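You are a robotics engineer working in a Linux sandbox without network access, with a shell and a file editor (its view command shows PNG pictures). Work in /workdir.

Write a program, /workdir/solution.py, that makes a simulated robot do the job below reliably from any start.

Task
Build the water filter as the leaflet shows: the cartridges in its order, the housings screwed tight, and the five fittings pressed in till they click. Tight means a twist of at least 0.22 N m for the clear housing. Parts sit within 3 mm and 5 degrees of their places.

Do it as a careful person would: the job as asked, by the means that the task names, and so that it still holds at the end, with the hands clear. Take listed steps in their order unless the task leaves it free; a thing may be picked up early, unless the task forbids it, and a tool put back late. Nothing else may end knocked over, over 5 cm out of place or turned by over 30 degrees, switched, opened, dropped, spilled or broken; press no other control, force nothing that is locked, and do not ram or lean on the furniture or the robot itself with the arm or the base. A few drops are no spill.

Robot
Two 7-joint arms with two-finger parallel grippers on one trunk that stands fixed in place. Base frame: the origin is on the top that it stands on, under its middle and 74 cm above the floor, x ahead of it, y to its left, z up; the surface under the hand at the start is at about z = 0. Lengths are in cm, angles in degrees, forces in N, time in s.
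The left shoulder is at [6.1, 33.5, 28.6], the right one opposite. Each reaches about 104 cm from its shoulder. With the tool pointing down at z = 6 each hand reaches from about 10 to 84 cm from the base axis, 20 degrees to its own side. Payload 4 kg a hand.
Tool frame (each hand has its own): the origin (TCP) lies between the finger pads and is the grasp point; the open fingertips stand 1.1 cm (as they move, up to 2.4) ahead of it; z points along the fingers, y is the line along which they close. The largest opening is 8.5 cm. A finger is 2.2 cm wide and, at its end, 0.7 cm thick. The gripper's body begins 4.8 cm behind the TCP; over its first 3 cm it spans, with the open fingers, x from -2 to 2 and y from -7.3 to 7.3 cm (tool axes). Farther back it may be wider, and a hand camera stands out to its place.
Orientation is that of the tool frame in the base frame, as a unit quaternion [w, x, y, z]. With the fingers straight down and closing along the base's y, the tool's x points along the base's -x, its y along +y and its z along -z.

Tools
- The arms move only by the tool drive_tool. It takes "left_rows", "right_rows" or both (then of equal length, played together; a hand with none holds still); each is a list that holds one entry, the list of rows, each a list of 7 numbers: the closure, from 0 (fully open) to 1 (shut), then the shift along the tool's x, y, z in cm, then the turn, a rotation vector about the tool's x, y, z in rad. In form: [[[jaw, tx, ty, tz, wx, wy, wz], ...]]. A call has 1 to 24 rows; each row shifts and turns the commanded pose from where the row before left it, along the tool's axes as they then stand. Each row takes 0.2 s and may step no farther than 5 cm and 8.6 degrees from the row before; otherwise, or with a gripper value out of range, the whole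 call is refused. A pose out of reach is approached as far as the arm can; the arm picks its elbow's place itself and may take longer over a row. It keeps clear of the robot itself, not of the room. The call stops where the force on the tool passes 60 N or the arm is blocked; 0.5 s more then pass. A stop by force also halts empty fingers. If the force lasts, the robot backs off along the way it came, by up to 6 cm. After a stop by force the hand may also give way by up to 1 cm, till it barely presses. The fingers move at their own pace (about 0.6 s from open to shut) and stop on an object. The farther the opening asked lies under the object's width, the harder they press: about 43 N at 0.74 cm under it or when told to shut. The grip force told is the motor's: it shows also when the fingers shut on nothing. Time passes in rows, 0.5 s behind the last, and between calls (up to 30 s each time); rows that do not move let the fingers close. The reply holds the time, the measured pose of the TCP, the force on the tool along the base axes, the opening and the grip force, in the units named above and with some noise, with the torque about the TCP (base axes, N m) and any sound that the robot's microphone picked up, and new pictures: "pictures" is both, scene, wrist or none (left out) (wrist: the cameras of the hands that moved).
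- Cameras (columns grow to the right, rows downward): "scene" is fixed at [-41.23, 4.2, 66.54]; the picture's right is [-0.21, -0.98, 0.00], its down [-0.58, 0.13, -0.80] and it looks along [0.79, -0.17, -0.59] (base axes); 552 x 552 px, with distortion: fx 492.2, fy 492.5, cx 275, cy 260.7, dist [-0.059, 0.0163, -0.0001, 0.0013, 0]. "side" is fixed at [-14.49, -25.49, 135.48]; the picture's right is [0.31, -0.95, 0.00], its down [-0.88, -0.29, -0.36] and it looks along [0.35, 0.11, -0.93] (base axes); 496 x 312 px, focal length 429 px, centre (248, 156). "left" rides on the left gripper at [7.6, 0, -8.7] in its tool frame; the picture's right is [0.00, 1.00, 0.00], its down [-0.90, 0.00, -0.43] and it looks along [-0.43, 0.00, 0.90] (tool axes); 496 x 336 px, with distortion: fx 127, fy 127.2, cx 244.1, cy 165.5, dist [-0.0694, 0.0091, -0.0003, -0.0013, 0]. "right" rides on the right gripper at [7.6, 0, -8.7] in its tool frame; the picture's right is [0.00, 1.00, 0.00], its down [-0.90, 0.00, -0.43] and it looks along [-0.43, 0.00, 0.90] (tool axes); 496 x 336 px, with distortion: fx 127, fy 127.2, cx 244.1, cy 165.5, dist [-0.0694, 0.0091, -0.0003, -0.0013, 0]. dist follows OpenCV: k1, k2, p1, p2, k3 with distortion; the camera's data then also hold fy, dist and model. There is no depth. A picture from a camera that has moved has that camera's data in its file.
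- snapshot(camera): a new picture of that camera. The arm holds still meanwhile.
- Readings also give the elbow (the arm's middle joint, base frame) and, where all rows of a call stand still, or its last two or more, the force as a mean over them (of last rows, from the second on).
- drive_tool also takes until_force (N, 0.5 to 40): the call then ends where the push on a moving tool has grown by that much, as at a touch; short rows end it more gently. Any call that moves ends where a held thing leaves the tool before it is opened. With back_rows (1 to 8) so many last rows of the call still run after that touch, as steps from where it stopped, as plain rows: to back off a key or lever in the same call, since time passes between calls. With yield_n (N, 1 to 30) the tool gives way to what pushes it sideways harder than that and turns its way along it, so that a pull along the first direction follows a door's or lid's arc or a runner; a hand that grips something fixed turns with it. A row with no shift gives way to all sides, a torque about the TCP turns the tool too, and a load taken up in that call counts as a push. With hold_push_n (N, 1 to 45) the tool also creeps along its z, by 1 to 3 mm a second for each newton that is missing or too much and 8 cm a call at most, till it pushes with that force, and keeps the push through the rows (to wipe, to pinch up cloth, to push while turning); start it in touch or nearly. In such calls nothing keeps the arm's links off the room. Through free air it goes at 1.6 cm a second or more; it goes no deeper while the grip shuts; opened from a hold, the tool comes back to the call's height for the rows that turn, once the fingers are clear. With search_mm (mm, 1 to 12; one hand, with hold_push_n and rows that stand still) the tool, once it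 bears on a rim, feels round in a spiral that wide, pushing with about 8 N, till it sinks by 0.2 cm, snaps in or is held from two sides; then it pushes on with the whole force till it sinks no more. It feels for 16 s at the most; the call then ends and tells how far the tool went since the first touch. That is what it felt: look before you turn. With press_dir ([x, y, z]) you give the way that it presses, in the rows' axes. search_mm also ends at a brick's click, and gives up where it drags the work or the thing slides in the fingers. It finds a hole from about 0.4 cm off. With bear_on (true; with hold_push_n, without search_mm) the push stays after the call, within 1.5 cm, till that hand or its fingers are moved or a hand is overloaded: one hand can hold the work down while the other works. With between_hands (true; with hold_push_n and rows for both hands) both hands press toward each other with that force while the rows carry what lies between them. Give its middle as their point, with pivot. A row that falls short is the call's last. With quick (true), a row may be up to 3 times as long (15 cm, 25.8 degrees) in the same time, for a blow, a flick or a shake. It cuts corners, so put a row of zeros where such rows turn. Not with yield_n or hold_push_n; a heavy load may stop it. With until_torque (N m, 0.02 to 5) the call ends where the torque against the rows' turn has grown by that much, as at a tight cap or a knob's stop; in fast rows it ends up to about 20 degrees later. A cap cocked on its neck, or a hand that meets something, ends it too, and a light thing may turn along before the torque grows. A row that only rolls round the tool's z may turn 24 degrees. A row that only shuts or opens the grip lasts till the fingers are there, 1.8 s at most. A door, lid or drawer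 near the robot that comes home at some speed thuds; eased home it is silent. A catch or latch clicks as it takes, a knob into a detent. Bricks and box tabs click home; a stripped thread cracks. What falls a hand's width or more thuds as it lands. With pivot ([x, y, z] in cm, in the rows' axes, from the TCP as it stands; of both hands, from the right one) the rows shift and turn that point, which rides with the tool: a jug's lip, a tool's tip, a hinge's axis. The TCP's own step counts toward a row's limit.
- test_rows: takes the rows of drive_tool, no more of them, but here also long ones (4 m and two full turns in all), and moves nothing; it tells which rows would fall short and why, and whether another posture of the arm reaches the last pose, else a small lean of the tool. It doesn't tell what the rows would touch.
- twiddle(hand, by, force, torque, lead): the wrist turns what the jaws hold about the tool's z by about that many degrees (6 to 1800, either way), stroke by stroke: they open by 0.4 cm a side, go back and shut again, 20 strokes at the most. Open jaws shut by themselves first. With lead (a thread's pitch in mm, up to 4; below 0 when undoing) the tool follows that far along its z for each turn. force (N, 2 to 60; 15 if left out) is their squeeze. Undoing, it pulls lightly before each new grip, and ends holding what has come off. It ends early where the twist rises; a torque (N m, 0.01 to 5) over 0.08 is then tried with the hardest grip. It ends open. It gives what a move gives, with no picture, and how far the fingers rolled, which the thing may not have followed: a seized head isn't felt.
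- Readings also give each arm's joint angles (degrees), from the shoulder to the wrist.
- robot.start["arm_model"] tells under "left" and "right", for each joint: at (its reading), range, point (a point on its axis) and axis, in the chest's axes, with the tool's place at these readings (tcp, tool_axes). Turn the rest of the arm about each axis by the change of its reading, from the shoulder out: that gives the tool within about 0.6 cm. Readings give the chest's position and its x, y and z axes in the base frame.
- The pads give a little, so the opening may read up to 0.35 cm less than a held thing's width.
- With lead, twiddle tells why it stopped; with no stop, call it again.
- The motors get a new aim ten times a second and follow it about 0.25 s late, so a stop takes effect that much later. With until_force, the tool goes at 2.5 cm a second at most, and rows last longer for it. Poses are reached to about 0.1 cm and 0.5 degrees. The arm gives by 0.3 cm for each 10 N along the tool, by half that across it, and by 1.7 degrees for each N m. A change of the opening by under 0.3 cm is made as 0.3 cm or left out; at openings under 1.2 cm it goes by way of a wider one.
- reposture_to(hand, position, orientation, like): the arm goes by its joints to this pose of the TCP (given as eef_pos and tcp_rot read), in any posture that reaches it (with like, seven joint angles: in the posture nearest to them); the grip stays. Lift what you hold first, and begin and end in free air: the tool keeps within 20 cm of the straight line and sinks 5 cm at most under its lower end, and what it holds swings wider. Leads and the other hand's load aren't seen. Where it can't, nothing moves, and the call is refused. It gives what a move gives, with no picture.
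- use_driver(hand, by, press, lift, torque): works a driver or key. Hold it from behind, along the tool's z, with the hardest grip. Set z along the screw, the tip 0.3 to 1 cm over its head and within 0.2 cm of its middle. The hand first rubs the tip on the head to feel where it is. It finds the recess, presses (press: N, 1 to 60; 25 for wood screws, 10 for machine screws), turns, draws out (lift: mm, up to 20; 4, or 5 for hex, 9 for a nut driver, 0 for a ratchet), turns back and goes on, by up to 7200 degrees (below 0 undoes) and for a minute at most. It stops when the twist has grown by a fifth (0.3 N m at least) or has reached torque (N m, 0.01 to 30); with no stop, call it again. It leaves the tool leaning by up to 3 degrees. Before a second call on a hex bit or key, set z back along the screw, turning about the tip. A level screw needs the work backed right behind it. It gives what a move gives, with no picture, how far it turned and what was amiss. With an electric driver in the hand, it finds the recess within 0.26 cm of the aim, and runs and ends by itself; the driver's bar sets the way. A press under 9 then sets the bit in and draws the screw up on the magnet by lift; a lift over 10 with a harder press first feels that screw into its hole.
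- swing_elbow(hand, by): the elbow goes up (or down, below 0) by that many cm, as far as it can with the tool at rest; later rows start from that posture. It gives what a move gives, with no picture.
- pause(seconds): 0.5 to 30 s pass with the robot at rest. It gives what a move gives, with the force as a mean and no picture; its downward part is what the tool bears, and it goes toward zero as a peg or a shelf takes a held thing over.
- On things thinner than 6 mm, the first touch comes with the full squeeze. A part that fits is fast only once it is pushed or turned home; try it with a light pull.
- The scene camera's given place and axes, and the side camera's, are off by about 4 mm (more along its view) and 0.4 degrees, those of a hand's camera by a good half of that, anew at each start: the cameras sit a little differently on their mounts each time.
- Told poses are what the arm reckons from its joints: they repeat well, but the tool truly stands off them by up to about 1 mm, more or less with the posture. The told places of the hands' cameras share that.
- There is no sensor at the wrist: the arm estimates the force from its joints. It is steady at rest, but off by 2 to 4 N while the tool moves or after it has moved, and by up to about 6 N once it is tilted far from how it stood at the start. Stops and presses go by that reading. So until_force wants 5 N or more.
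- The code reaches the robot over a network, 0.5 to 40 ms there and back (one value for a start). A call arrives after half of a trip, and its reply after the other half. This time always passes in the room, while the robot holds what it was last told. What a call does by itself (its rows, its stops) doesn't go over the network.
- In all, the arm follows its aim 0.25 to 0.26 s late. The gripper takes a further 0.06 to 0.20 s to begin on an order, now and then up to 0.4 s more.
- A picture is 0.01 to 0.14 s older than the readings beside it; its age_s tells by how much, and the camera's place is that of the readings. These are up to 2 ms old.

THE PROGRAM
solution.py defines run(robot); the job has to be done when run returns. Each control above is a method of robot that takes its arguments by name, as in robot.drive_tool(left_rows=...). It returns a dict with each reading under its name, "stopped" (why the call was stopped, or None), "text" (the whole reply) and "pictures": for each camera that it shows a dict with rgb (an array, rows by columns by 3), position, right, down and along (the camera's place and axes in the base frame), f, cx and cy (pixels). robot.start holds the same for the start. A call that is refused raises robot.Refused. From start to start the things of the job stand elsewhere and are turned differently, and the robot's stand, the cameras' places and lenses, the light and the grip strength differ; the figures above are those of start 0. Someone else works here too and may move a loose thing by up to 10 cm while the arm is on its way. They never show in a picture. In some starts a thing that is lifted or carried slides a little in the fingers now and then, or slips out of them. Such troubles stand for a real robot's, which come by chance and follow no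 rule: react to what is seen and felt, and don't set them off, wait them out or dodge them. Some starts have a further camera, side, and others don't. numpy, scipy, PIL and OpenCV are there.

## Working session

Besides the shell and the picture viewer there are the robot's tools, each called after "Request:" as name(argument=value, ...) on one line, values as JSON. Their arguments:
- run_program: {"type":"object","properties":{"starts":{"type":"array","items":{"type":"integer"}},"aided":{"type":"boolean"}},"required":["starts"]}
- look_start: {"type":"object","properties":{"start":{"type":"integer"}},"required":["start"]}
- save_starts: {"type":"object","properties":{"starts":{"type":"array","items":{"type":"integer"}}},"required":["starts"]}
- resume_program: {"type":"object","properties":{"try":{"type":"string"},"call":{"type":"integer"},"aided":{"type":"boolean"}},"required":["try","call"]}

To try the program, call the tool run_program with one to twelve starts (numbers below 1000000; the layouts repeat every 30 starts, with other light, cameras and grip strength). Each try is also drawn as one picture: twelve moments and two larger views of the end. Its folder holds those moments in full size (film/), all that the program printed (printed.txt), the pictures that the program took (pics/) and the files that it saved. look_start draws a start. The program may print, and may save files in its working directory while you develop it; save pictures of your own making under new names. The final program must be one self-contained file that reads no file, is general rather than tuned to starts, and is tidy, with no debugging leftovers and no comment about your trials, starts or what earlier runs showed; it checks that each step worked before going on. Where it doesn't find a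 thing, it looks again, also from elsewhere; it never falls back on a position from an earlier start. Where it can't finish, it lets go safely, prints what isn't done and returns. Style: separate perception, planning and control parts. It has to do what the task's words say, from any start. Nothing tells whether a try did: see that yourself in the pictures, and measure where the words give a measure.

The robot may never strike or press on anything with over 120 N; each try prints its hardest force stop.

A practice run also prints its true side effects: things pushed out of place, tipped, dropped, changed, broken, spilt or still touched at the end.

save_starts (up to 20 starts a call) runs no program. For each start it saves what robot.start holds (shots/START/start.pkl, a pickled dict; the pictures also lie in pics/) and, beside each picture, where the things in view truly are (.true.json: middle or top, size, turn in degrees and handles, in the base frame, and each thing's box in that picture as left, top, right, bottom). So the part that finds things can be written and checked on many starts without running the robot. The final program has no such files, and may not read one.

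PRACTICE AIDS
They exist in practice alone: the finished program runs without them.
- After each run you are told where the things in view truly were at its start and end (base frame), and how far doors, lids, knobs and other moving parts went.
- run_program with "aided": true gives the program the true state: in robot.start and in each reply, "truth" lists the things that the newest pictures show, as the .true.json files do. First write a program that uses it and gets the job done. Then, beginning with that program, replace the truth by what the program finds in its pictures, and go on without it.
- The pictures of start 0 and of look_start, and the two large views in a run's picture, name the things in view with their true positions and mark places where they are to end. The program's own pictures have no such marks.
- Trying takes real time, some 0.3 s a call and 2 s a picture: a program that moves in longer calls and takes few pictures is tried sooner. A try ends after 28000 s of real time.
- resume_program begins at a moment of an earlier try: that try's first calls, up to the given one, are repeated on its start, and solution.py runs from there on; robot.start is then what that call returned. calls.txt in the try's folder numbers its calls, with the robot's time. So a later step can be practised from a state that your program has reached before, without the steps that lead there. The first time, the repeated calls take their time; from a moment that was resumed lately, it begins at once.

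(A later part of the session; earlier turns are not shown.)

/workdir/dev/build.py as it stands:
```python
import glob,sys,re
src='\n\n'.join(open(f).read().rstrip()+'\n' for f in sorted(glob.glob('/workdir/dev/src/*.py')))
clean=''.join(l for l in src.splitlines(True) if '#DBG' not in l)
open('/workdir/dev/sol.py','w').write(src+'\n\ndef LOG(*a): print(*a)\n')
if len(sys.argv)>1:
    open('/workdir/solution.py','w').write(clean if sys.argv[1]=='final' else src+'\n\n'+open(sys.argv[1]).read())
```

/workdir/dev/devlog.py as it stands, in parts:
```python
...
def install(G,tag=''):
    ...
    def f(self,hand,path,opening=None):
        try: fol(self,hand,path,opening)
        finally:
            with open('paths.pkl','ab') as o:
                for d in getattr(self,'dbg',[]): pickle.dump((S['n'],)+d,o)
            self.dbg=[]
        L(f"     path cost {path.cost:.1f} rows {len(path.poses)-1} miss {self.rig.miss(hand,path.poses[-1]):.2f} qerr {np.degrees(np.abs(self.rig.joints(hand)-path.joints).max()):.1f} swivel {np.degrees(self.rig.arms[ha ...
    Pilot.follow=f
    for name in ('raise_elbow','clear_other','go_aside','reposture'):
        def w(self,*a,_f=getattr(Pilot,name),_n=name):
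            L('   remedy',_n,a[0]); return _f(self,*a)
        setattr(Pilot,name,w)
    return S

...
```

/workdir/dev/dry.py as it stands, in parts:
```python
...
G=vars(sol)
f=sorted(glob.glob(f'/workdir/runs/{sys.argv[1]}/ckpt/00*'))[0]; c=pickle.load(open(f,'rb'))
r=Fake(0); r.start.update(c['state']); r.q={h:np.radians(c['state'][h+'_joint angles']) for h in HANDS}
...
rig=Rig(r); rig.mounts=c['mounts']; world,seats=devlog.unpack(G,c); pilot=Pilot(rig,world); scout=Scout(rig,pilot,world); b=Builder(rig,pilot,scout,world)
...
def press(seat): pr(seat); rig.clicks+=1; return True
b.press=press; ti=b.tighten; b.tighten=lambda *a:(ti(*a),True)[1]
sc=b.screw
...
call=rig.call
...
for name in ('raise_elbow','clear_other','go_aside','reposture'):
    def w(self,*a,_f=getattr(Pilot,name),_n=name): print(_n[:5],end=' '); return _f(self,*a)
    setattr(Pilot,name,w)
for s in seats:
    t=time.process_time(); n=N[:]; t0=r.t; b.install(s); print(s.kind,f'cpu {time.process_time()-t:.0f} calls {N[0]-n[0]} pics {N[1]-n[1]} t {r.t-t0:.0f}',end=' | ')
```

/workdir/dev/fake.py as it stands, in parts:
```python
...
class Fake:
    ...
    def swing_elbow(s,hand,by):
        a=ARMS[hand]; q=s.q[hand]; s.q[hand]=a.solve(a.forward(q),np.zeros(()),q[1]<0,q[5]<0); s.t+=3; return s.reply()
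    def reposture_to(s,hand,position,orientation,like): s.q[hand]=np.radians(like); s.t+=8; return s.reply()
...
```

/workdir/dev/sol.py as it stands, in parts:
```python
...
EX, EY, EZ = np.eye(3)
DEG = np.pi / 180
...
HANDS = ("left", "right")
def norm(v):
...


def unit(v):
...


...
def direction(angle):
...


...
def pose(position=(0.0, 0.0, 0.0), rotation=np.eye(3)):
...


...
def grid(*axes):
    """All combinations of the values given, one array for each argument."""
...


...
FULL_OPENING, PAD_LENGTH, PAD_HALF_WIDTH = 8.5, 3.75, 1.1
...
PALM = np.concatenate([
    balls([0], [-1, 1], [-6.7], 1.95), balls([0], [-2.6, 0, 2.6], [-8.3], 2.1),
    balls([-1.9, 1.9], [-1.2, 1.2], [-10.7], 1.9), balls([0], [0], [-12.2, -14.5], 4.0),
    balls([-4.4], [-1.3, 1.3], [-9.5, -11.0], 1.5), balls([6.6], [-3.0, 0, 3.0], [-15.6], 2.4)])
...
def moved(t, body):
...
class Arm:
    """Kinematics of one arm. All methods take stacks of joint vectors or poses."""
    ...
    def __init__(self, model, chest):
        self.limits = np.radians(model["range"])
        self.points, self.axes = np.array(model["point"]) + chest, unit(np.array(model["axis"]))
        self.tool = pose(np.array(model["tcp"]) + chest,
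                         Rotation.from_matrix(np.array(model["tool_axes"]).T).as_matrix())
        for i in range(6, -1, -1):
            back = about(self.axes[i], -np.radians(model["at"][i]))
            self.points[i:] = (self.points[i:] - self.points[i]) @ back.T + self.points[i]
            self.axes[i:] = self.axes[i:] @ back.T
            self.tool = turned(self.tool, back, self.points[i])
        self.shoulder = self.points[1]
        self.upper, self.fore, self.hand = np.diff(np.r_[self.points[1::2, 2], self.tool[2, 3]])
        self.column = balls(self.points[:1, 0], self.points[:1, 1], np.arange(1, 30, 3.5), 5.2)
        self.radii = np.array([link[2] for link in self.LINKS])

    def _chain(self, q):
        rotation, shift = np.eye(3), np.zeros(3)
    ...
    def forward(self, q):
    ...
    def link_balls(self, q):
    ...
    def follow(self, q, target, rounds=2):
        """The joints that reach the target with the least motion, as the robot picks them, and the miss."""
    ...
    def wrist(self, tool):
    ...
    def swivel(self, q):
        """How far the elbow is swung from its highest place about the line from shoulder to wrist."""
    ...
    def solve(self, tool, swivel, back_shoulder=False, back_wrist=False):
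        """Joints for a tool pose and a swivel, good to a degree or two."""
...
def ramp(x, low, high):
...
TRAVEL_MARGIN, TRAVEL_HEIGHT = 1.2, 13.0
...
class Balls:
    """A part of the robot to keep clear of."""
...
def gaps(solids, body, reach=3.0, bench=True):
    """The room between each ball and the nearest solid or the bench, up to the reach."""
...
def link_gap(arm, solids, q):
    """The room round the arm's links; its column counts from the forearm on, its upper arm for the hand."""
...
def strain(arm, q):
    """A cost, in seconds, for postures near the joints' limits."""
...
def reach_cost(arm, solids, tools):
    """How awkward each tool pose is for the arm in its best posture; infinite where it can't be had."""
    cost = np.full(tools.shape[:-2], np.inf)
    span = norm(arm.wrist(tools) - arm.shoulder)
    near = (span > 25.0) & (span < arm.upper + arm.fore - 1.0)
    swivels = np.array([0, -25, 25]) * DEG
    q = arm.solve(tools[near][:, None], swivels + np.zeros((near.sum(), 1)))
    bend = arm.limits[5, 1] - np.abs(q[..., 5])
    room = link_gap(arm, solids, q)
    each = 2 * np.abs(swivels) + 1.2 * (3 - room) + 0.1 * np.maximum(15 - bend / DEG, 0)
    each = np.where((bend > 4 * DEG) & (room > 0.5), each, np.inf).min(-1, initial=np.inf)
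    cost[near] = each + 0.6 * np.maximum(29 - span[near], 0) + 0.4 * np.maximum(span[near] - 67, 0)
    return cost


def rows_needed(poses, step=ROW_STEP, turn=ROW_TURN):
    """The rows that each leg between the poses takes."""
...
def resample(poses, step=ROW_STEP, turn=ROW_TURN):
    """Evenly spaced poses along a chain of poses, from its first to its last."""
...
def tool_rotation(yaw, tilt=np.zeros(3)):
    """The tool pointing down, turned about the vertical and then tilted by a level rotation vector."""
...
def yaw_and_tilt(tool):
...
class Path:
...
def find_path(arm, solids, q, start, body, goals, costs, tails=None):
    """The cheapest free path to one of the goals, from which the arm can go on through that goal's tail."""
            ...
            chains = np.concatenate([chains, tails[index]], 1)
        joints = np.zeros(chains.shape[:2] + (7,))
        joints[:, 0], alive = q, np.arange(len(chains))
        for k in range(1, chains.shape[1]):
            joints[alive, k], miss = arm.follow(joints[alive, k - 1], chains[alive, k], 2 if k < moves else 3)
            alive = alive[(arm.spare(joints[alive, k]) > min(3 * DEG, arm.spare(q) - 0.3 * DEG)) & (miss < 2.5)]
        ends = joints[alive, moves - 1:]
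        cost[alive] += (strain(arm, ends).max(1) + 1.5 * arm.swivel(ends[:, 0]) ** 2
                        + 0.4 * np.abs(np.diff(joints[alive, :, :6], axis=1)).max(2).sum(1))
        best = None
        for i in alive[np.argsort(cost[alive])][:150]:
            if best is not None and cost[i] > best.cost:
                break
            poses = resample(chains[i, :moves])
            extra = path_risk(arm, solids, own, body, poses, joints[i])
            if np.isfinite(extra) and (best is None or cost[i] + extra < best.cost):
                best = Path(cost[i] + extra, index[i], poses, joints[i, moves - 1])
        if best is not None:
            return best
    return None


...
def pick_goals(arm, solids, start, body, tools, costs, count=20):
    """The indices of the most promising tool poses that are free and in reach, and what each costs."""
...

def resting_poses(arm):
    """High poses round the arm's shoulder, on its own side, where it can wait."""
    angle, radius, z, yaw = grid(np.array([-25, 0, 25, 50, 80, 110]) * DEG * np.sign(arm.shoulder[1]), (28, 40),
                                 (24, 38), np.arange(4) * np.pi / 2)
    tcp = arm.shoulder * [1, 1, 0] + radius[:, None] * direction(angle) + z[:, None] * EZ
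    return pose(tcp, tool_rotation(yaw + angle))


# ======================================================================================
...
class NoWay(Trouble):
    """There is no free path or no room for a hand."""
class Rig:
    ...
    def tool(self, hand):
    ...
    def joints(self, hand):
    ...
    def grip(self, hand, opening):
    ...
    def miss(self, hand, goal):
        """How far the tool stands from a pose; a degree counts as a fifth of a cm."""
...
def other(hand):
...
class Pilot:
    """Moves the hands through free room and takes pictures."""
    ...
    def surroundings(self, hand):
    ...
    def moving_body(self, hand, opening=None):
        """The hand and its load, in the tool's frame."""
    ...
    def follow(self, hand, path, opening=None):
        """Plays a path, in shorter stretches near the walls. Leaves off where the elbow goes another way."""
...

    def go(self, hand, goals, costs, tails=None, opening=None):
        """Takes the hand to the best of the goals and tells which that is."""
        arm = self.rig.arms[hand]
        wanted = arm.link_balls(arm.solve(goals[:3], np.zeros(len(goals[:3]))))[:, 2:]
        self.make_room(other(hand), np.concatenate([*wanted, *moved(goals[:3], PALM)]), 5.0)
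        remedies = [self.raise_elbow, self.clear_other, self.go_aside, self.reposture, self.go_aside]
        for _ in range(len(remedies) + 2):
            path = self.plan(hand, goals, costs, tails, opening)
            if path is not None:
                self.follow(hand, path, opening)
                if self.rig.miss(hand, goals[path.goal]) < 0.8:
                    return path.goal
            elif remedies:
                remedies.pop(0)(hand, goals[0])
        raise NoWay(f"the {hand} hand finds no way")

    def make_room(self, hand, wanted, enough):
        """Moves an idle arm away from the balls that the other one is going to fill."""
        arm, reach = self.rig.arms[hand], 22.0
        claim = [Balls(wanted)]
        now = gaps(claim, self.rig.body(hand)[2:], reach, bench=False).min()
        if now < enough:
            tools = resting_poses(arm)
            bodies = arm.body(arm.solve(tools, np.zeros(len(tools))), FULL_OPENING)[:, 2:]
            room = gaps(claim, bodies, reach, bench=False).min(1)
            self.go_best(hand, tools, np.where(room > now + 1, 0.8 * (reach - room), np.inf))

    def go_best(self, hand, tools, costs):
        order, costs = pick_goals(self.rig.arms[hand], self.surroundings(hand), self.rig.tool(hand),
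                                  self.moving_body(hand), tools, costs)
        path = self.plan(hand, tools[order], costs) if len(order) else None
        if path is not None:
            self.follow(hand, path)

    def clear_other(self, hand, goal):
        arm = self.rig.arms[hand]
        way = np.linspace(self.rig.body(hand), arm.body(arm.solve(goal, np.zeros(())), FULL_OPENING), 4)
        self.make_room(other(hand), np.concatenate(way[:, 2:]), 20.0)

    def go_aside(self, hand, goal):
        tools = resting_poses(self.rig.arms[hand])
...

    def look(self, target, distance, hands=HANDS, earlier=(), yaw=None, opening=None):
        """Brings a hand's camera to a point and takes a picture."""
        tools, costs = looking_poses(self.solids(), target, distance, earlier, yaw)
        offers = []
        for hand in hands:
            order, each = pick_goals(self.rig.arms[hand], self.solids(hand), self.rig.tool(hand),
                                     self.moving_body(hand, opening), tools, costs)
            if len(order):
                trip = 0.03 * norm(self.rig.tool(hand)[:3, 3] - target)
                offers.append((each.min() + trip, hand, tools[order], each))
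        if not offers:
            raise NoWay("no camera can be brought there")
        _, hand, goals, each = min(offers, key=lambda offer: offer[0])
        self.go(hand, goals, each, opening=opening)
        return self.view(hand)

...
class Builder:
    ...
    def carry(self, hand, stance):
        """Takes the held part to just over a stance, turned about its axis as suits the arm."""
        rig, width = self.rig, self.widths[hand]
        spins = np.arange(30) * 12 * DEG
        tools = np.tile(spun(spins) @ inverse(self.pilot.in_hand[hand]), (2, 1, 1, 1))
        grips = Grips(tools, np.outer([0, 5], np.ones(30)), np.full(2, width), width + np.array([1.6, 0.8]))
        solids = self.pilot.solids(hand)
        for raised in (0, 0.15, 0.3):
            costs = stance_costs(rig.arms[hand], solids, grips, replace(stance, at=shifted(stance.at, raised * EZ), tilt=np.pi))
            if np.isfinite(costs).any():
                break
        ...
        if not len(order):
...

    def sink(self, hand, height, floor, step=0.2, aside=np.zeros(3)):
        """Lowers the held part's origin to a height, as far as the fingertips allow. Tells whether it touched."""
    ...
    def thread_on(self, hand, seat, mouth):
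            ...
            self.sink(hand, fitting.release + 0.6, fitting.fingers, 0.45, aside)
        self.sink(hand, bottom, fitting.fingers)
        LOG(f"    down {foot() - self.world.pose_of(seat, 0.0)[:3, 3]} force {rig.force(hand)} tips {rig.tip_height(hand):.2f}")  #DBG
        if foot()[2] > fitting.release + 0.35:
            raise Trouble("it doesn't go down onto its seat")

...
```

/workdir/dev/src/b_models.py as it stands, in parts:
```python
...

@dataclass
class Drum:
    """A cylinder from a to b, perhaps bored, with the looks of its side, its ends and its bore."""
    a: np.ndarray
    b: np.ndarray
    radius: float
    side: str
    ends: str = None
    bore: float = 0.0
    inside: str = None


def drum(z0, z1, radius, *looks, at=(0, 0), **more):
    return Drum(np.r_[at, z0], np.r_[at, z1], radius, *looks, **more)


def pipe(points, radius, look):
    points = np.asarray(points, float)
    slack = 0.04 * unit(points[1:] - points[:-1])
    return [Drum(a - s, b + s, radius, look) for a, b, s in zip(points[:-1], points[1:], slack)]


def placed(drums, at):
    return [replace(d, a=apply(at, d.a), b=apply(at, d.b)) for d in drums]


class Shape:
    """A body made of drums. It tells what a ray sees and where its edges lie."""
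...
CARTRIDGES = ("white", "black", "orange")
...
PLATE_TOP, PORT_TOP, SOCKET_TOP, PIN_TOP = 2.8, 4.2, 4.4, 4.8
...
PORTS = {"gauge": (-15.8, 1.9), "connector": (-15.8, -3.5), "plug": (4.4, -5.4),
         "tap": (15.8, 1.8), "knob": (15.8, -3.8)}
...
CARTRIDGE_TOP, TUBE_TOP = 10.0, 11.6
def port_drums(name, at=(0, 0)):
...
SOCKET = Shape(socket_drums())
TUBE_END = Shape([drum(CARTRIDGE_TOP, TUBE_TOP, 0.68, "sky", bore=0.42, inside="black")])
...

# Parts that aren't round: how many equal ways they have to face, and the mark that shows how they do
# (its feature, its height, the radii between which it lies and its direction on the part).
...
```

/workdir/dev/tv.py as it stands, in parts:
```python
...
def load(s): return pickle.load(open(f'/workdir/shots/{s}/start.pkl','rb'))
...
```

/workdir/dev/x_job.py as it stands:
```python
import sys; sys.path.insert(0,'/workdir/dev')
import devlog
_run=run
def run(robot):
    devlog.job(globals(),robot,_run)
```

```bash
cd /workdir/dev; cat > ed.py <<'E'
def sub(f,a,b):
    f='/workdir/dev/'+(f if '.' in f else [x for x in __import__('glob').glob('src/*.py') if x.startswith('src/'+f+'_')][0])
    s=open(f).read(); assert s.count(a)==1,(f,a,s.count(a)); open(f,'w').write(s.replace(a,b))
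def between(f,a,b,new):
    f='/workdir/dev/'+[x for x in __import__('glob').glob('src/*.py') if x.startswith('src/'+f+'_')][0]
    s=open(f).read(); assert s.count(a)==1,(a,s.count(a)); i=s.index(a); j=s.index(b,i+1) if b else len(s); open(f,'w').write(s[:i]+new+s[j:])
E
python3 - <<'E'
from ed import *
between('b','@dataclass\nclass Fitting','# Parts that aren','''@dataclass
class Fitting:
    """How a part goes in: the mouth that it has to meet, and some heights.

    Its foot meets the mouth at entry, may be dropped from drop, is let go at release and ends at home.
    The fingertips stay above fingers.
    """
    mouth: Shape
    entry: float
    drop: float
    release: float
    home: float
    fingers: float


FITS = {
    "seal": Fitting(SOCKET, PIN_TOP, 5.2, SOCKET_TOP + 0.05, PLATE_TOP, SOCKET_TOP),
    "tube": Fitting(SOCKET, PIN_TOP, 4.0, PLATE_TOP, PLATE_TOP, PIN_TOP),
    "collar": Fitting(TUBE_END, TUBE_TOP, 11.0, CARTRIDGE_TOP, CARTRIDGE_TOP, CARTRIDGE_TOP + 0.15),
    "housing": Fitting(None, TUBE_TOP, 4.5, 4.1, 3.3, 12.9),
    **{name: Fitting(TUBE_END, TUBE_TOP, 5.5, PLATE_TOP, PLATE_TOP, PIN_TOP + 0.5) for name in CARTRIDGES},
    **{name: Fitting(Shape(port_drums(name)), PORT_TOP, 3.85, 3.55, 3.0, PORT_TOP + 0.1) for name in PORTS},
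}

''')
sub('j','for raised in (0, 0.15, 0.3):','for raised in (0, 0.15, 0.3, 0.55, 1.0):')
sub('j','''        self.sink(hand, bottom, fitting.fingers)
''','''        touched = self.sink(hand, bottom, fitting.fingers)
''')
sub('j','if foot()[2] > fitting.release + 0.35:','if foot()[2] > (min(fitting.release + 0.5, fitting.drop) if touched else fitting.drop):')
sub('dry.py',"for s in seats:","b.ROUNDS=3\nfor s in seats:")
E
python3 build.py x_job.py; (python3 dry.py 023_start0 2>&1 | tail -12 | cut -c1-1500 ) & (python3 dry.py 023_start2 2>&1 | tail -12 | cut -c1-1500); wait
```

```text
seal cpu 2 calls 28 pics 7 t 33 | seal cpu 2 calls 30 pics 7 t 39 | seal cpu 2 calls 30 pics 7 t 37 | tube cpu 5 calls 23 pics 6 t 32 | tube cpu 3 calls 20 pics 6 t 27 | tube cpu 3 calls 20 pics 6 t 32 | raise clear go_as white cpu 7 calls 23 pics 6 t 39 | black cpu 3 calls 21 pics 6 t 39 | orange cpu 3 calls 24 pics 6 t 41 | collar cpu 1 calls 19 pics 6 t 25 | collar cpu 1 calls 19 pics 6 t 25 | raise clear go_as repos go_as raise clear go_as repos go_as the collar of socket 3: the left hand finds no way
raise clear go_as repos go_as raise clear go_as repos go_as the collar of socket 3: the left hand finds no way
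raise clear go_as repos go_as raise clear go_as repos go_as the collar of socket 3: the left hand finds no way
Traceback (most recent call last):
  File "/workdir/dev/dry.py", line 36, in <module>
    t=time.process_time(); n=N[:]; t0=r.t; b.install(s); print(s.kind,f'cpu {time.process_time()-t:.0f} calls {N[0]-n[0]} pics {N[1]-n[1]} t {r.t-t0:.0f}',end=' | ')
                                           ~~~~~~~~~^^^
  File "/workdir/dev/sol.py", line 2056, in install
    raise Trouble(f"{seat.name} could not be put in")
sol.Trouble: the collar of socket 3 could not be put in
seal cpu 1 calls 29 pics 7 t 37 | seal cpu 1 calls 31 pics 7 t 41 | seal cpu 1 calls 28 pics 7 t 34 | tube cpu 1 calls 19 pics 6 t 27 | tube cpu 1 calls 19 pics 6 t 24 | tube cpu 1 calls 19 pics 6 t 29 | white cpu 1 calls 19 pics 6 t 29 | black cpu 1 calls 25 pics 6 t 40 | orange cpu 1 calls 22 pics 6 t 36 | collar cpu 1 calls 23 pics 6 t 30 | collar cpu 1 calls 23 pics 6 t 33 | collar cpu 1 calls 23 pics 6 t 30 | housing cpu 2 calls 280 pics 9 t 224 | raise clear go_as repos go_as housing cpu 5 calls 287 pics 9 t 248 | housing cpu 2 calls 274 pics 9 t 220 | raise clear go_as repos plug cpu 5 calls 54 pics 9 t 86 | gauge cpu 2 calls 34 pics 9 t 45 | connector cpu 3 calls 41 pics 9 t 59 | tap cpu 8 calls 32 pics 9 t 48 | knob cpu 3 calls 61 pics 12 t 83 | 
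```

```bash
cd /workdir/dev; python3 - <<'E'
s=open('dry.py').read()
s=s.replace("b.ROUNDS=3\n","""b.ROUNDS=3
go=Pilot.go
def go2(self,hand,goals,costs,tails=None,opening=None):
    q0={h:rig.joints(h) for h in HANDS}
    try: return go(self,hand,goals,costs,tails,opening)
    except NoWay:
        import traceback; print('NOWAY',hand,[f.name for f in traceback.extract_stack()[-4:-1]],goals[0,:3,3],goals[0,:3,2],len(goals),costs[:3])
        pickle.dump((hand,goals,costs,tails,self.surroundings(hand),self.moving_body(hand,opening),rig.joints(hand),rig.tool(hand),rig.arms[hand]),open('/tmp/noway.pkl','wb')); raise
Pilot.go=go2
""")
open('dry.py','w').write(s)
E
python3 dry.py 023_start0 2>&1 | grep -o "NOWAY.*" | cut -c1-300; cat > t23.py <<'E'
from tv import *
hand,goals,costs,tails,solids,body,q,start,arm=pickle.load(open('/tmp/noway.pkl','rb'))
print('q',np.degrees(q).round(),start[:3,3])
for g in goals[:6]:
    qq=arm.solve(g,np.zeros(())); 
    print(g[:3,3],g[:3,2],np.degrees(qq).round(),'links',[ (type(s).__name__,round(link_gap(arm,[s],qq),1)) for s in solids if link_gap(arm,[s],qq)<2.9][:4],'hand',[(type(s).__name__,round(gaps([s],moved(g,body)).min(),2)) for s in solids if gaps([s],moved(g,body),bench=False).min()<1.5], gaps([Balls(arm.column,.5)],moved(g,body),bench=False).min())
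E
python3 t23.py
```

```text
NOWAY left ['take', 'glance', 'look'] [ 18.98 -26.88   6.41] [ 0.  0. -1.] 20 [0.03 0.53 0.77]
NOWAY left ['bring', 'take', 'come_before'] [ 26.61 -25.86   8.27] [-0.  0. -1.] 20 [3.22 3.22 3.22]
NOWAY left ['take', 'glance', 'look'] [ 18.98 -26.88   6.41] [ 0.  0. -1.] 20 [0.03 0.53 0.77]
NOWAY left ['bring', 'take', 'come_before'] [ 26.61 -25.86   8.27] [-0.  0. -1.] 20 [3.22 3.22 3.22]
NOWAY left ['take', 'glance', 'look'] [ 18.98 -26.88   6.41] [ 0.  0. -1.] 20 [0.03 0.53 0.77]
NOWAY left ['bring', 'take', 'come_before'] [ 26.61 -25.86   8.27] [-0.  0. -1.] 20 [3.22 3.22 3.22]
q [  70.   -1. -180.  119.   -0.   60.   90.] [-1.25 60.17 24.  ]
[ 26.61 -25.86   8.27] [-0.  0. -1.] [71. 55.  0. 60. -0. 65. 19.] links [] hand [] 3.0
[ 26.61 -25.86   8.27] [-0.  0. -1.] [  71.   55.    0.   60.    0.   65. -161.] links [] hand [] 3.0
[ 26.61 -25.86   8.27] [-0.  0. -1.] [  71.   55.    0.   60.    0.   65. -176.] links [] hand [] 3.0
[ 26.61 -25.86   8.27] [-0.  0. -1.] [71. 55.  0. 60. -0. 65.  4.] links [] hand [] 3.0
[ 26.61 -25.86   8.27] [-0.  0. -1.] [71. 55.  0. 60. -0. 65. 34.] links [] hand [] 3.0
[ 26.61 -25.86   8.27] [-0.  0. -1.] [  71.   55.    0.   60.    0.   65. -146.] links [] hand [] 3.0
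```

```bash
cd /workdir/dev; python3 - <<'E'
s=open('dry.py').read()
s=s.replace("print(_n[:5],end=' ')","print(_n[:5],*([np.degrees(rig.joints(a[0])).round().astype(int),rig.tool(a[0])[:3,3].round(),a[1][:3,3].round(),np.degrees(rig.joints(other(a[0]))).round().astype(int)] if len(sys.argv)>2 else []),end='\\n' if len(sys.argv)>2 else ' ')")
open('dry.py','w').write(s)
E
python3 dry.py 023_start0 v 2>&1 | grep -E "raise|clear|go_as|repos" | sed 's/.*| //' | head -12 | cut -c1-200;  python3 dry.py 023_start2 v 2>&1 | grep -E "raise|clear|go_as|repos" | sed 's/.*| //' | head -12 | cut -c1-200
```

```text
raise [-49  20  43 100 -15  66 106] [ 13. -73.  24.] [15. 22. 11.] [ 67  40  37 102 -61  46 156]
clear [-80  16   0 100   0  64  90] [ 13. -72.  24.] [15. 22. 11.] [ 67  40  37 102 -61  46 156]
go_as [-80  16   0 100   0  64  90] [ 13. -72.  24.] [15. 22. 11.] [ 67  40  37 102 -61  46 156]
raise [  5 -47  68 120  43  84  29] [-4. 60. 24.] [ 19. -27.   6.] [ 10   1  37 120   0  60   2]
clear [  70   -1 -180  119    0   60   90] [-1. 60. 24.] [ 19. -27.   6.] [ 10   1  37 120   0  60   2]
go_as [  70   -1 -180  119    0   60   90] [-1. 60. 24.] [ 19. -27.   6.] [-70  23  55 101 -20  67 111]
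repos [  70   -1 -180  119    0   60   90] [-1. 60. 24.] [ 19. -27.   6.] [-70  23  55 101 -20  67 111]
go_as [  70   -1 -180  119    0   60   90] [-1. 60. 24.] [ 19. -27.   6.] [-70  23  55 101 -20  67 111]
raise [  70   -1 -180  119    0   60   90] [-1. 60. 24.] [ 27. -26.   8.] [-70  23  55 101 -20  67 111]
clear [  70   -1 -180  119    0   60   90] [-1. 60. 24.] [ 27. -26.   8.] [-70  23  55 101 -20  67 111]
go_as [  70   -1 -180  119    0   60   90] [-1. 60. 24.] [ 27. -26.   8.] [-70  23  55 101 -20  67 111]
repos [  70   -1 -180  119    0   60   90] [-1. 60. 24.] [ 27. -26.   8.] [-70  23  55 101 -20  67 111]
raise [ 95  34   8 102  -7  44  37] [  6. -13.  10.] [  1. -19.  10.] [ 34  20  47 101 -16  66  18]
clear [ 95  34   8 102  -7  44  37] [  6. -13.  10.] [  1. -19.  10.] [ 34  20  47 101 -16  66  18]
go_as [ 95  34   8 102  -7  44  37] [  6. -13.  10.] [  1. -19.  10.] [ 34  20  47 101 -16  66  18]
repos [ 46   0  23 120   0  60  92] [31. 22. 24.] [  1. -19.  10.] [ 34  20  47 101 -16  66  18]
go_as [ 25  16   0 100   0  64  90] [42. 16. 24.] [  1. -19.  10.] [ 34  20  47 101 -16  66  18]
raise [106  41  35  96 -28  53 -30] [11. 16. 10.] [16. 13.  9.] [-94  18 -18  99   6  64  -6]
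clear [ 84  38   0  94   0  48 -54] [11. 16. 10.] [16. 13.  9.] [-94  18 -18  99   6  64  -6]
go_as [ 84  38   0  94   0  48 -54] [11. 16. 10.] [16. 13.  9.] [-94  18 -18  99   6  64  -6]
repos [ 40   0  16 120   0  60   1] [ 31. -22.  24.] [16. 13.  9.] [-94  18 -18  99   6  64  -6]
```

```bash
cd /workdir/dev; python3 - <<'E'
from ed import *
between('e','def resting_poses',None,'''def resting_poses(arm):
    """High poses round the arm's shoulder, on its own side, where it can wait."""
    angle, size, yaw = grid(np.array([-25, 0, 25, 50, 80, 110, 135]) * DEG * np.sign(arm.shoulder[1]), np.arange(4),
                            np.arange(4) * np.pi / 2)
    radius, z = np.array([(34, 17), (40, 24), (48, 22), (46, 36)])[size].T
    tcp = arm.shoulder * [1, 1, 0] + radius[:, None] * direction(angle) + z[:, None] * EZ
    return pose(tcp, tool_rotation(yaw + angle))
''')
sub('e','''                        + 0.4 * np.abs(np.diff(joints[alive, :, :6], axis=1)).max(2).sum(1))''','''                        + 0.4 * np.abs(np.diff(joints[alive, :, :6], axis=1)).max(2).sum(1)
                        + 1.5 * np.maximum(12 * DEG - joints[alive, 1:, 1], 0).mean(1))''')
E
python3 build.py x_job.py; (python3 dry.py 023_start0 2>&1 | tail -12 | cut -c1-1500 ) & (python3 dry.py 023_start2 2>&1 | tail -12 | cut -c1-1500); wait
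```

```text
raise clear go_as repos go_as NOWAY right ['bring', 'take', 'come_before'] [24.48 17.07  8.42] [ 0.  0. -1.] 20 [4.77 4.77 4.77]
the seal of socket 2: the right hand finds no way
raise clear go_as repos go_as NOWAY right ['take', 'glance', 'look'] [26.72  7.41  7.65] [ 0.  0. -1.] 20 [0. 0. 0.]
raise clear go_as repos go_as NOWAY right ['bring', 'take', 'come_before'] [24.48 17.07  8.42] [ 0.  0. -1.] 20 [4.77 4.77 4.77]
the seal of socket 2: the right hand finds no way
Traceback (most recent call last):
  File "/workdir/dev/dry.py", line 44, in <module>
    t=time.process_time(); n=N[:]; t0=r.t; b.install(s); print(s.kind,f'cpu {time.process_time()-t:.0f} calls {N[0]-n[0]} pics {N[1]-n[1]} t {r.t-t0:.0f}',end=' | ')
                                           ~~~~~~~~~^^^
  File "/workdir/dev/sol.py", line 2058, in install
    raise Trouble(f"{seat.name} could not be put in")
sol.Trouble: the seal of socket 2 could not be put in
seal cpu 1 calls 29 pics 7 t 38 | seal cpu 1 calls 30 pics 7 t 41 | seal cpu 1 calls 28 pics 7 t 34 | tube cpu 1 calls 19 pics 6 t 27 | tube cpu 1 calls 19 pics 6 t 24 | tube cpu 1 calls 19 pics 6 t 29 | white cpu 1 calls 19 pics 6 t 29 | black cpu 1 calls 23 pics 6 t 37 | orange cpu 1 calls 21 pics 6 t 36 | collar cpu 1 calls 22 pics 6 t 30 | collar cpu 1 calls 23 pics 6 t 34 | collar cpu 1 calls 23 pics 6 t 31 | housing cpu 2 calls 280 pics 9 t 224 | raise clear go_as repos go_as NOWAY left ['bring', 'take', 'come_before'] [  0.55 -18.54   9.82] [ 0.43  0.25 -0.87] 20 [5.52 5.73 5.77]
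the housing of socket 2: the left hand finds no way
housing cpu 6 calls 287 pics 10 t 249 | housing cpu 2 calls 275 pics 9 t 219 | raise clear go_as repos plug cpu 5 calls 54 pics 9 t 86 | gauge cpu 2 calls 35 pics 9 t 45 | connector cpu 3 calls 41 pics 9 t 58 | tap cpu 8 calls 32 pics 9 t 52 | raise clear go_as repos knob cpu 4 calls 65 pics 12 t 97 | 
```

```bash
cd /workdir/dev; cat > whyno.py <<'E'
from tv import *
from collections import Counter
def why(hand,goals,costs,tails,solids,body,q,start,arm):
    print(' from q',np.degrees(q).round(),start[:3,3],'to',goals[0,:3,3],'q',np.degrees(arm.solve(goals[0],np.zeros(()))).round())
    C=Counter(); pr=sol.path_risk
    def name(s): return type(s).__name__+str(((s.low+s.high)/2).round().astype(int).tolist())
    def f(arm,solids,own,body,poses,joints):
        swept=moved(resample(poses,1.3,5*DEG),body); room=gaps(own,swept).min(1); ends=min(room[0],room[-1])
        if room.min()<min(TRAVEL_MARGIN,ends-.1): C['hand '+name(min(own,key=lambda s:gaps([s],swept,bench=False).min()))]+=1
        else: C['link '+name(min(solids,key=lambda s:link_gap(arm,[s],joints).min()))+' %d'%link_gap(arm,[],joints).min()]+=1
        return np.inf
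    sol.path_risk=f; find_path(arm,solids,q,start,body,goals,costs,tails); sol.path_risk=pr; print(' ',C.most_common(5))
E
python3 - <<'E'
from ed import *
sub('dry.py',"print(_n[:5],*(","__import__('whyno').why(*LAST[0]) if len(sys.argv)>2 and _n in('raise_elbow','reposture') else 0; print(_n[:5],*(")
sub('dry.py',"b.ROUNDS=3\n","""b.ROUNDS=int(os.environ.get('R',3)); LAST=[0]; pl=Pilot.plan
def plan(self,hand,goals,costs,tails=None,opening=None):
    p=pl(self,hand,goals,costs,tails,opening)
    if p is None: LAST[0]=(hand,goals,costs,tails,self.surroundings(hand),self.moving_body(hand,opening),rig.joints(hand),rig.tool(hand),rig.arms[hand])
    return p
Pilot.plan=plan
""")
E
R=1 python3 dry.py 023_start0 v 2>&1 | sed 's/.*| //' | head -16 | cut -c1-260; R=1 python3 dry.py 023_start2 v 2>&1 | sed 's/.*| //' | head -10 | cut -c1-260
```

```text
 from q [-53.  13. -26. 123.   8.  46.  52.] [ 32.01 -48.9   16.72] to [26.72  7.41  7.65] q [ 63.  37.   0. 102.   0.  41.  -3.]
  [('hand Balls[25, -1, 18]', 117), ('hand Balls[16, 14, 46]', 101), ('link Balls[16, 14, 46] 3', 10), ('hand Block[59, 22, 7]', 2)]
raise [-53  13 -26 123   8  46  52] [ 32. -49.  17.] [27.  7.  8.] [ 92  36  52 116 -39  47 132]
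clear [-53  13 -26 123   8  46  52] [ 32. -49.  17.] [27.  7.  8.] [ 92  36  52 116 -39  47 132]
go_as [-53  13 -26 123   8  46  52] [ 32. -49.  17.] [27.  7.  8.] [ 92  36  52 116 -39  47 132]
 from q [ -3.  18. -33. 117.  13.  48. -13.] [ 36.81 -19.17  17.  ] to [26.72  7.41  7.65] q [ 63.  37.   0. 102.   0.  41.  -3.]
  [('hand Balls[16, 14, 46]', 118), ('hand Balls[25, -1, 18]', 91), ('link Balls[16, 14, 46] 3', 19), ('hand Block[59, 22, 7]', 2), ('link Balls[25, -1, 18] 3', 1)]
repos [ -3  18 -33 117  13  48 -13] [ 37. -19.  17.] [27.  7.  8.] [ 92  36  52 116 -39  47 132]
go_as [  0  15   0 118   0  47   0] [ 40. -33.  17.] [27.  7.  8.] [ 92  36  52 116 -39  47 132]
NOWAY right ['take', 'glance', 'look'] [26.72  7.41  7.65] [ 0.  0. -1.] 20 [0.   0.   0.34]
 from q [ 16.  15. -10. 118.   4.  47.  -3.] [ 36.81 -19.17  17.  ] to [24.48 17.07  8.42] q [70. 44.  0. 84.  0. 52. 95.]
  [('hand Balls[16, 14, 46]', 122), ('hand Balls[25, -1, 18]', 79), ('link Balls[16, 14, 46] 3', 31)]
raise [ 16  15 -10 118   4  47  -3] [ 37. -19.  17.] [24. 17.  8.] [ 92  36  52 116 -39  47 132]
clear [ 16  15 -10 118   4  47  -3] [ 37. -19.  17.] [24. 17.  8.] [ 92  36  52 116 -39  47 132]
go_as [ 16  15 -10 118   4  47  -3] [ 37. -19.  17.] [24. 17.  8.] [ 92  36  52 116 -39  47 132]
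 from q [18. 28. -9. 87.  5. 66. -3.] [ 49.5  -13.26  22.  ] to [24.48 17.07  8.42] q [70. 44.  0. 84.  0. 52. 95.]
Traceback (most recent call last):
  File "/workdir/dev/dry.py", line 49, in <module>
')
                                           ~~~~~~~~~^^^
  File "/workdir/dev/sol.py", line 2058, in install
    raise Trouble(f"{seat.name} could not be put in")
sol.Trouble: the housing of socket 1 could not be put in
```

```bash
cd /workdir/dev; python3 - <<'E'
from ed import *
sub('dry.py',"    if p is None: LAST[0]=","    if p is None and len(sys.argv)>2 and sys._getframe(1).f_code.co_name=='go_best': print('GOBEST',hand); __import__('whyno').why(hand,goals,costs,tails,self.surroundings(hand),self.moving_body(hand,opening),rig.joints(hand),rig.tool(hand),rig.arms[hand])\n    if p is None: LAST[0]=")
E
R=1 python3 dry.py 023_start0 v 2>&1 | sed 's/.*| //' | grep -A2 GOBEST | head -9 | cut -c1-260; R=2 python3 dry.py 023_start2 v 2>&1 | sed 's/.*| //' | grep -v "^ *\^\|File" | head -30 | cut -c1-260
```

```text
GOBEST left
 from q [ 92.  36.  52. 116. -39.  47. 132.] [27.22  0.2   9.76] to [-18.04  57.58  17.  ] q [-135.   15.    0.  118.    0.   47.  -90.]
  [('hand Block[119, 73, 99]', 54)]
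--
GOBEST left
 from q [ 92.  36.  52. 116. -39.  47. 132.] [27.22  0.2   9.76] to [-18.04  57.58  17.  ] q [-135.   15.    0.  118.    0.   47.  -90.]
  [('hand Block[119, 73, 99]', 54)]
--
GOBEST left
 from q [ 97.  33.  15. 111. -49.  39.  15.] [ -1.21 -14.12  10.46] to [  0.55 -18.54   9.82] q [107.  57.   0.  62.  20.  85.  36.]
  [('link Balls[-9, 0, 49] 3', 106), ('hand Balls[6, -33, 15]', 46), ('hand Balls[32, -28, 51]', 37), ('hand Balls[-9, 0, 49]', 29)]
raise [ 97  33  15 111 -49  39  15] [ -1. -14.  10.] [  1. -19.  10.] [ 27  32  45  88 -24  70  22]
clear [ 97  33  15 111 -49  39  15] [ -1. -14.  10.] [  1. -19.  10.] [ 27  32  45  88 -24  70  22]
go_as [ 97  33  15 111 -49  39  15] [ -1. -14.  10.] [  1. -19.  10.] [ 27  32  45  88 -24  70  22]
 from q [ 63.  18.  49. 119. -18.  50.  22.] [36.81 19.18 17.  ] to [  0.55 -18.54   9.82] q [107.  57.   0.  62.  20.  85.  36.]
  [('hand Balls[32, -28, 51]', 106), ('hand Balls[6, -33, 15]', 81), ('link Balls[-9, 0, 49] 3', 43)]
repos [ 63  18  49 119 -18  50  22] [37. 19. 17.] [  1. -19.  10.] [ 27  32  45  88 -24  70  22]
go_as [ 25  15   0 118   0  47   0] [37. 19. 17.] [  1. -19.  10.] [ 27  32  45  88 -24  70  22]
NOWAY left ['bring', 'take', 'come_before'] [  0.55 -18.54   9.82] [ 0.43  0.25 -0.87] 20 [5.52 5.73 5.77]
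the housing of socket 2: the left hand finds no way
Traceback (most recent call last):
')
                                           ~~~~~~~~~^^^
    raise Trouble(f"{seat.name} could not be put in")
sol.Trouble: the housing of socket 2 could not be put in
```

```bash
cd /workdir/dev; python3 - <<'E'
from ed import *
sub('c','''        self.radii = np.array([link[2] for link in self.LINKS])
''','''        self.radii = np.array([link[2] for link in self.LINKS])
        self.dead_ends = []
''')
sub('e','''    cost[near] = each + 0.6 * np.maximum(29 - span[near], 0) + 0.4 * np.maximum(span[near] - 67, 0)
    return cost
''','''    cost[near] = each + 0.6 * np.maximum(29 - span[near], 0) + 0.4 * np.maximum(span[near] - 67, 0)
    for wrists in arm.dead_ends:
        cost[near] += 12 * ramp(cdist(arm.wrist(tools[near]), wrists).min(1), 12, 3)
    return cost
''')
sub('e','best = Path(cost[i] + extra, index[i], poses, joints[i, moves - 1])','best = Path(cost[i] + extra, index[i], poses, joints[i, :moves])')
sub('devlog.py','-path.joints)','-path.joints[-1])')
sub('devlog.py',"('raise_elbow','clear_other','go_aside','reposture')","('raise_elbow','clear_way','detour','reposture')")
between('h','    def go(self','    def look(self','''    def go(self, hand, goals, costs, tails=None, opening=None):
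        """Takes the hand to the best of the goals and tells which that is."""
        rig, arm = self.rig, self.rig.arms[hand]

        def onward(q, tool):
            return find_path(arm, self.solids(hand), q, tool, self.moving_body(hand, opening), goals, costs, tails)

        wanted = arm.link_balls(arm.solve(goals[:3], np.zeros(len(goals[:3]))))[:, 2:]
        self.make_room(other(hand), np.concatenate([*wanted, *moved(goals[:3], PALM)]), 5.0)
        remedies = [self.raise_elbow, self.detour, self.reposture, self.detour]
        for _ in range(10):
            path = self.plan(hand, goals, costs, tails, opening)
            if path is not None:
                self.follow(hand, path, opening)
                if rig.miss(hand, goals[path.goal]) < 0.8:
                    return path.goal
            elif not self.clear_way(hand, onward(rig.joints(hand), rig.tool(hand))):
                if not remedies:
                    break
                remedies.pop(0)(hand, goals[0], onward)
        arm.dead_ends.append(arm.wrist(goals))
        raise NoWay(f"the {hand} hand finds no way")

    def clear_way(self, hand, path):
        """Moves the other arm away from a path, if there is one. Tells whether it did."""
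        if path is None:
            return False
        swept = self.rig.arms[hand].body(path.joints[::2], FULL_OPENING)
        return self.make_room(other(hand), np.concatenate(swept[:, np.r_[2:len(Arm.LINKS), -18:0]]), 5.0)

    def make_room(self, hand, wanted, enough):
        """Moves an idle arm away from the balls that the other one is going to fill. Tells whether it did."""
        arm, reach = self.rig.arms[hand], 18.0
        claim = [Balls(wanted)]
        now = gaps(claim, self.rig.body(hand)[2:], reach, bench=False).min()
        if now > enough:
            return False
        tools = resting_poses(arm)
        bodies = arm.body(arm.solve(tools, np.zeros(len(tools))), FULL_OPENING)[:, 2:]
        room = gaps(claim, bodies, reach, bench=False).min(1)
        return self.go_best(hand, tools, np.where(room > now + 1, 0.8 * (reach - room), np.inf))

    def go_best(self, hand, tools, costs):
        """Goes to a good one of these poses, if there is a plain path. Tells whether it did."""
        order, costs = pick_goals(self.rig.arms[hand], self.surroundings(hand), self.rig.tool(hand),
                                  self.moving_body(hand), tools, costs, len(tools))
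        for first in range(0, len(order), 20):
            path = self.plan(hand, tools[order[first:first + 20]], costs[first:first + 20])
            if path is not None:
                self.follow(hand, path)
                return True
        return False

    def way_points(self, hand, goal):
        """Free poses from which a goal might be reached, high ones near it first."""
        arm = self.rig.arms[hand]
        height, inward, yaw = grid((17, 26), (0, 9, 18), np.arange(4) * np.pi / 2)
        near = goal[:3, 3] * [1, 1, 0] + np.outer(height, EZ) + np.outer(inward, unit((arm.shoulder - goal[:3, 3]) * [1, 1, 0]))
        tools = np.concatenate([pose(near, tool_rotation(yaw + yaw_and_tilt(goal)[0])), resting_poses(arm)])
        order, _ = pick_goals(arm, self.solids(hand), goal, self.moving_body(hand), tools, np.zeros(len(tools)), 60)
        return tools[order]

    def detour(self, hand, goal, onward):
        """Goes to a pose from which there is a path to the goal, or else just backs away."""
        rig, arm = self.rig, self.rig.arms[hand]
        for tool in self.way_points(hand, goal)[::4]:
            path = find_path(arm, self.solids(hand), rig.joints(hand), rig.tool(hand), self.moving_body(hand),
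                             tool[None], np.zeros(1))
            if path is not None and onward(path.joints[-1], tool) is not None:
                self.clear_way(hand, path)
                if self.go_best(hand, tool[None], np.zeros(1)):
                    return
        tools = resting_poses(arm)
        self.go_best(hand, tools, np.where(norm((tools - rig.tool(hand))[:, :3, 3]) > 10, 0, np.inf))

    def raise_elbow(self, hand, *_):
        arm, q = self.rig.arms[hand], self.rig.joints(hand)
        swept = arm.solve(np.tile(self.rig.tool(hand), (8, 1, 1)), np.linspace(arm.swivel(q), 0, 8))
        room = link_gap(arm, self.surroundings(hand), swept)
        rise = np.diff(arm.link_balls(swept[[0, -1]])[:, 5, 2])[0]
        if rise > 0.5 and room.min() > min(1.0, room[0] - 0.1):
            self.rig.call("swing_elbow", hand=hand, by=float(rise))

    def reposture(self, hand, goal, onward):
        """Unwinds the arm's joints in free air, into a posture from which there is a path to the goal."""
        rig, arm = self.rig, self.rig.arms[hand]
        tools = np.repeat(self.way_points(hand, goal), 3, 0)
        fresh = arm.solve(tools, np.resize([0, -25 * DEG, 25 * DEG], len(tools)))
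        costs = np.abs(fresh - rig.joints(hand)).max(1) + strain(arm, fresh) + 0.02 * np.arange(len(tools))
        solids, body, tries = self.surroundings(hand), self.moving_body(hand), 0
        for i in np.argsort(costs):
            swept = np.linspace(rig.joints(hand), fresh[i], 30)
            room = np.minimum(link_gap(arm, solids, swept), gaps(solids, moved(arm.forward(swept), body)).min(1))
            if room.min() > 2.5 and tries < 15:
                tries += 1
                if onward(arm.follow(fresh[i], tools[i])[0], tools[i]) is not None:
                    x, y, z, w = Rotation.from_matrix(tools[i, :3, :3]).as_quat()
                    rig.call("reposture_to", hand=hand, position=tools[i, :3, 3].tolist(), orientation=[w, x, y, z],
                             like=np.degrees(fresh[i]).tolist())
                    return

''')
s=open('dry.py').read()
a=s.index("for name in ('raise_elbow'"); b=s.index("for s in seats:")
s=s[:a]+'''for name in ('raise_elbow','clear_way','detour','reposture'):
    def w(self,*a,_f=getattr(Pilot,name),_n=name):
        if a[1] is not None: print(_n[:5],end=' ')
        return _f(self,*a)
    setattr(Pilot,name,w)
b.ROUNDS=4
'''+'''for s in seats:
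    t=time.process_time(); b.install(s); print(s.kind[:3]+f'{time.process_time()-t:.0f}',end=' ')
print('calls',N,'t',round(r.t))
'''
s=s.replace("f=sorted(glob.glob(f'/workdir/runs/{sys.argv[1]}/ckpt/00*'))[0]","f=sorted(glob.glob(f'/workdir/runs/{sys.argv[1]}/ckpt/00*'))[0]")
s=s.replace("b.press=press; ti=b.tighten; b.tighten=lambda *a:(ti(*a),True)[1]","b.press=press; b.tighten=lambda h,w:(rig.grip(h,w+1.5),True)[1]")
open('dry.py','w').write(s)
sub('fake.py',"s.q[hand]=a.solve(a.forward(q),np.zeros(()),q[1]<0,q[5]<0);","s.q[hand]=np.clip(a.solve(a.forward(q),np.zeros(()),False,q[5]<0),*a.limits.T);")
E
python3 build.py x_job.py; (python3 dry.py 023_start0 2>&1 | tail -12 | cut -c1-1500 ) & (python3 dry.py 023_start2 2>&1 | tail -12 | cut -c1-1500); wait
```

```text
sea1 sea1 sea1 tub2 tub1 tub1 whi1 bla2 ora1 col1 col1 col1 hou3 raise detou repos hou15 hou2 raise detou clear clear clear clear clear clear clear clear clear the plug: there is no place to put it down
raise detou repos detou raise detou repos detou the plug: the left hand finds no way
raise detou repos detou the plug: the left hand finds no way
raise detou clear raise detou repos detou the plug: the left hand finds no way
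Traceback (most recent call last):
  File "/workdir/dev/dry.py", line 38, in <module>
    t=time.process_time(); b.install(s); print(s.kind[:3]+f'{time.process_time()-t:.0f}',end=' ')
                           ~~~~~~~~~^^^
  File "/workdir/dev/sol.py", line 2094, in install
    raise Trouble(f"{seat.name} could not be put in")
sol.Trouble: the plug could not be put in
sea3 sea4 sea2 clear clear clear clear clear clear clear clear clear clear the tube of socket 1: the right hand finds no way
tub25 tub4 tub4 clear whi7 raise bla5 clear clear ora10 col1 col1 col1 raise detou repos detou the housing of socket 1: there is no place to put it down
hou20 hou4 hou2 plu7 gau5 con2 tap11 kno3 calls [567, 145] t 816
```

```bash
cd /workdir/dev; head -20 t16.py; ls worlds; python3 -c "
import pickle; d=pickle.load(open('worlds/'+__import__('os').listdir('worlds')[0],'rb')) if 0 else 0"
```

```text
from tv import *
import sys
for k in SHAPES:
    t=time.process_time(); g=grips_of(k); print(k,len(g.widths),np.unique(g.widths),'%.1f'%(time.process_time()-t),end='; ')
print()
def desc(th,m):
    if m is None: return 'NONE'
    T=th.at@m.tools[0]; return f"{m.hand[0]}{m.costs[0]:.0f}/{np.degrees(np.arccos(min(1,-T[2,2]))):.0f}"+('v' if m.stopover else '')
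def simulate(s):
    w=pickle.load(open(f'worlds/{s}.pkl','rb')); line=''; t=time.process_time()
    for seat in seats_in_order(CARTRIDGES):
        ths=[t for t in w.things if t.kind==seat.kind and not t.built]
        if not ths: line+=f' {seat.kind}:missing'; continue
        th=ths[0]; line+=f' {seat.kind[:3]}:'
        for _ in range(3):
            m=plan_move(ARMS,w,th,seat); line+=desc(th,m)
            if m is None or m.stopover is None: break
            th.at=m.stopover.at
        th.at=w.pose_of(seat,FITS[seat.kind].home); th.built=True
    print(s,line,'cpu %.0f'%(time.process_time()-t))
0.pkl
1.pkl
10.pkl
11.pkl
2.pkl
3.pkl
4.pkl
5.pkl
6.pkl
7.pkl
8.pkl
9.pkl
```

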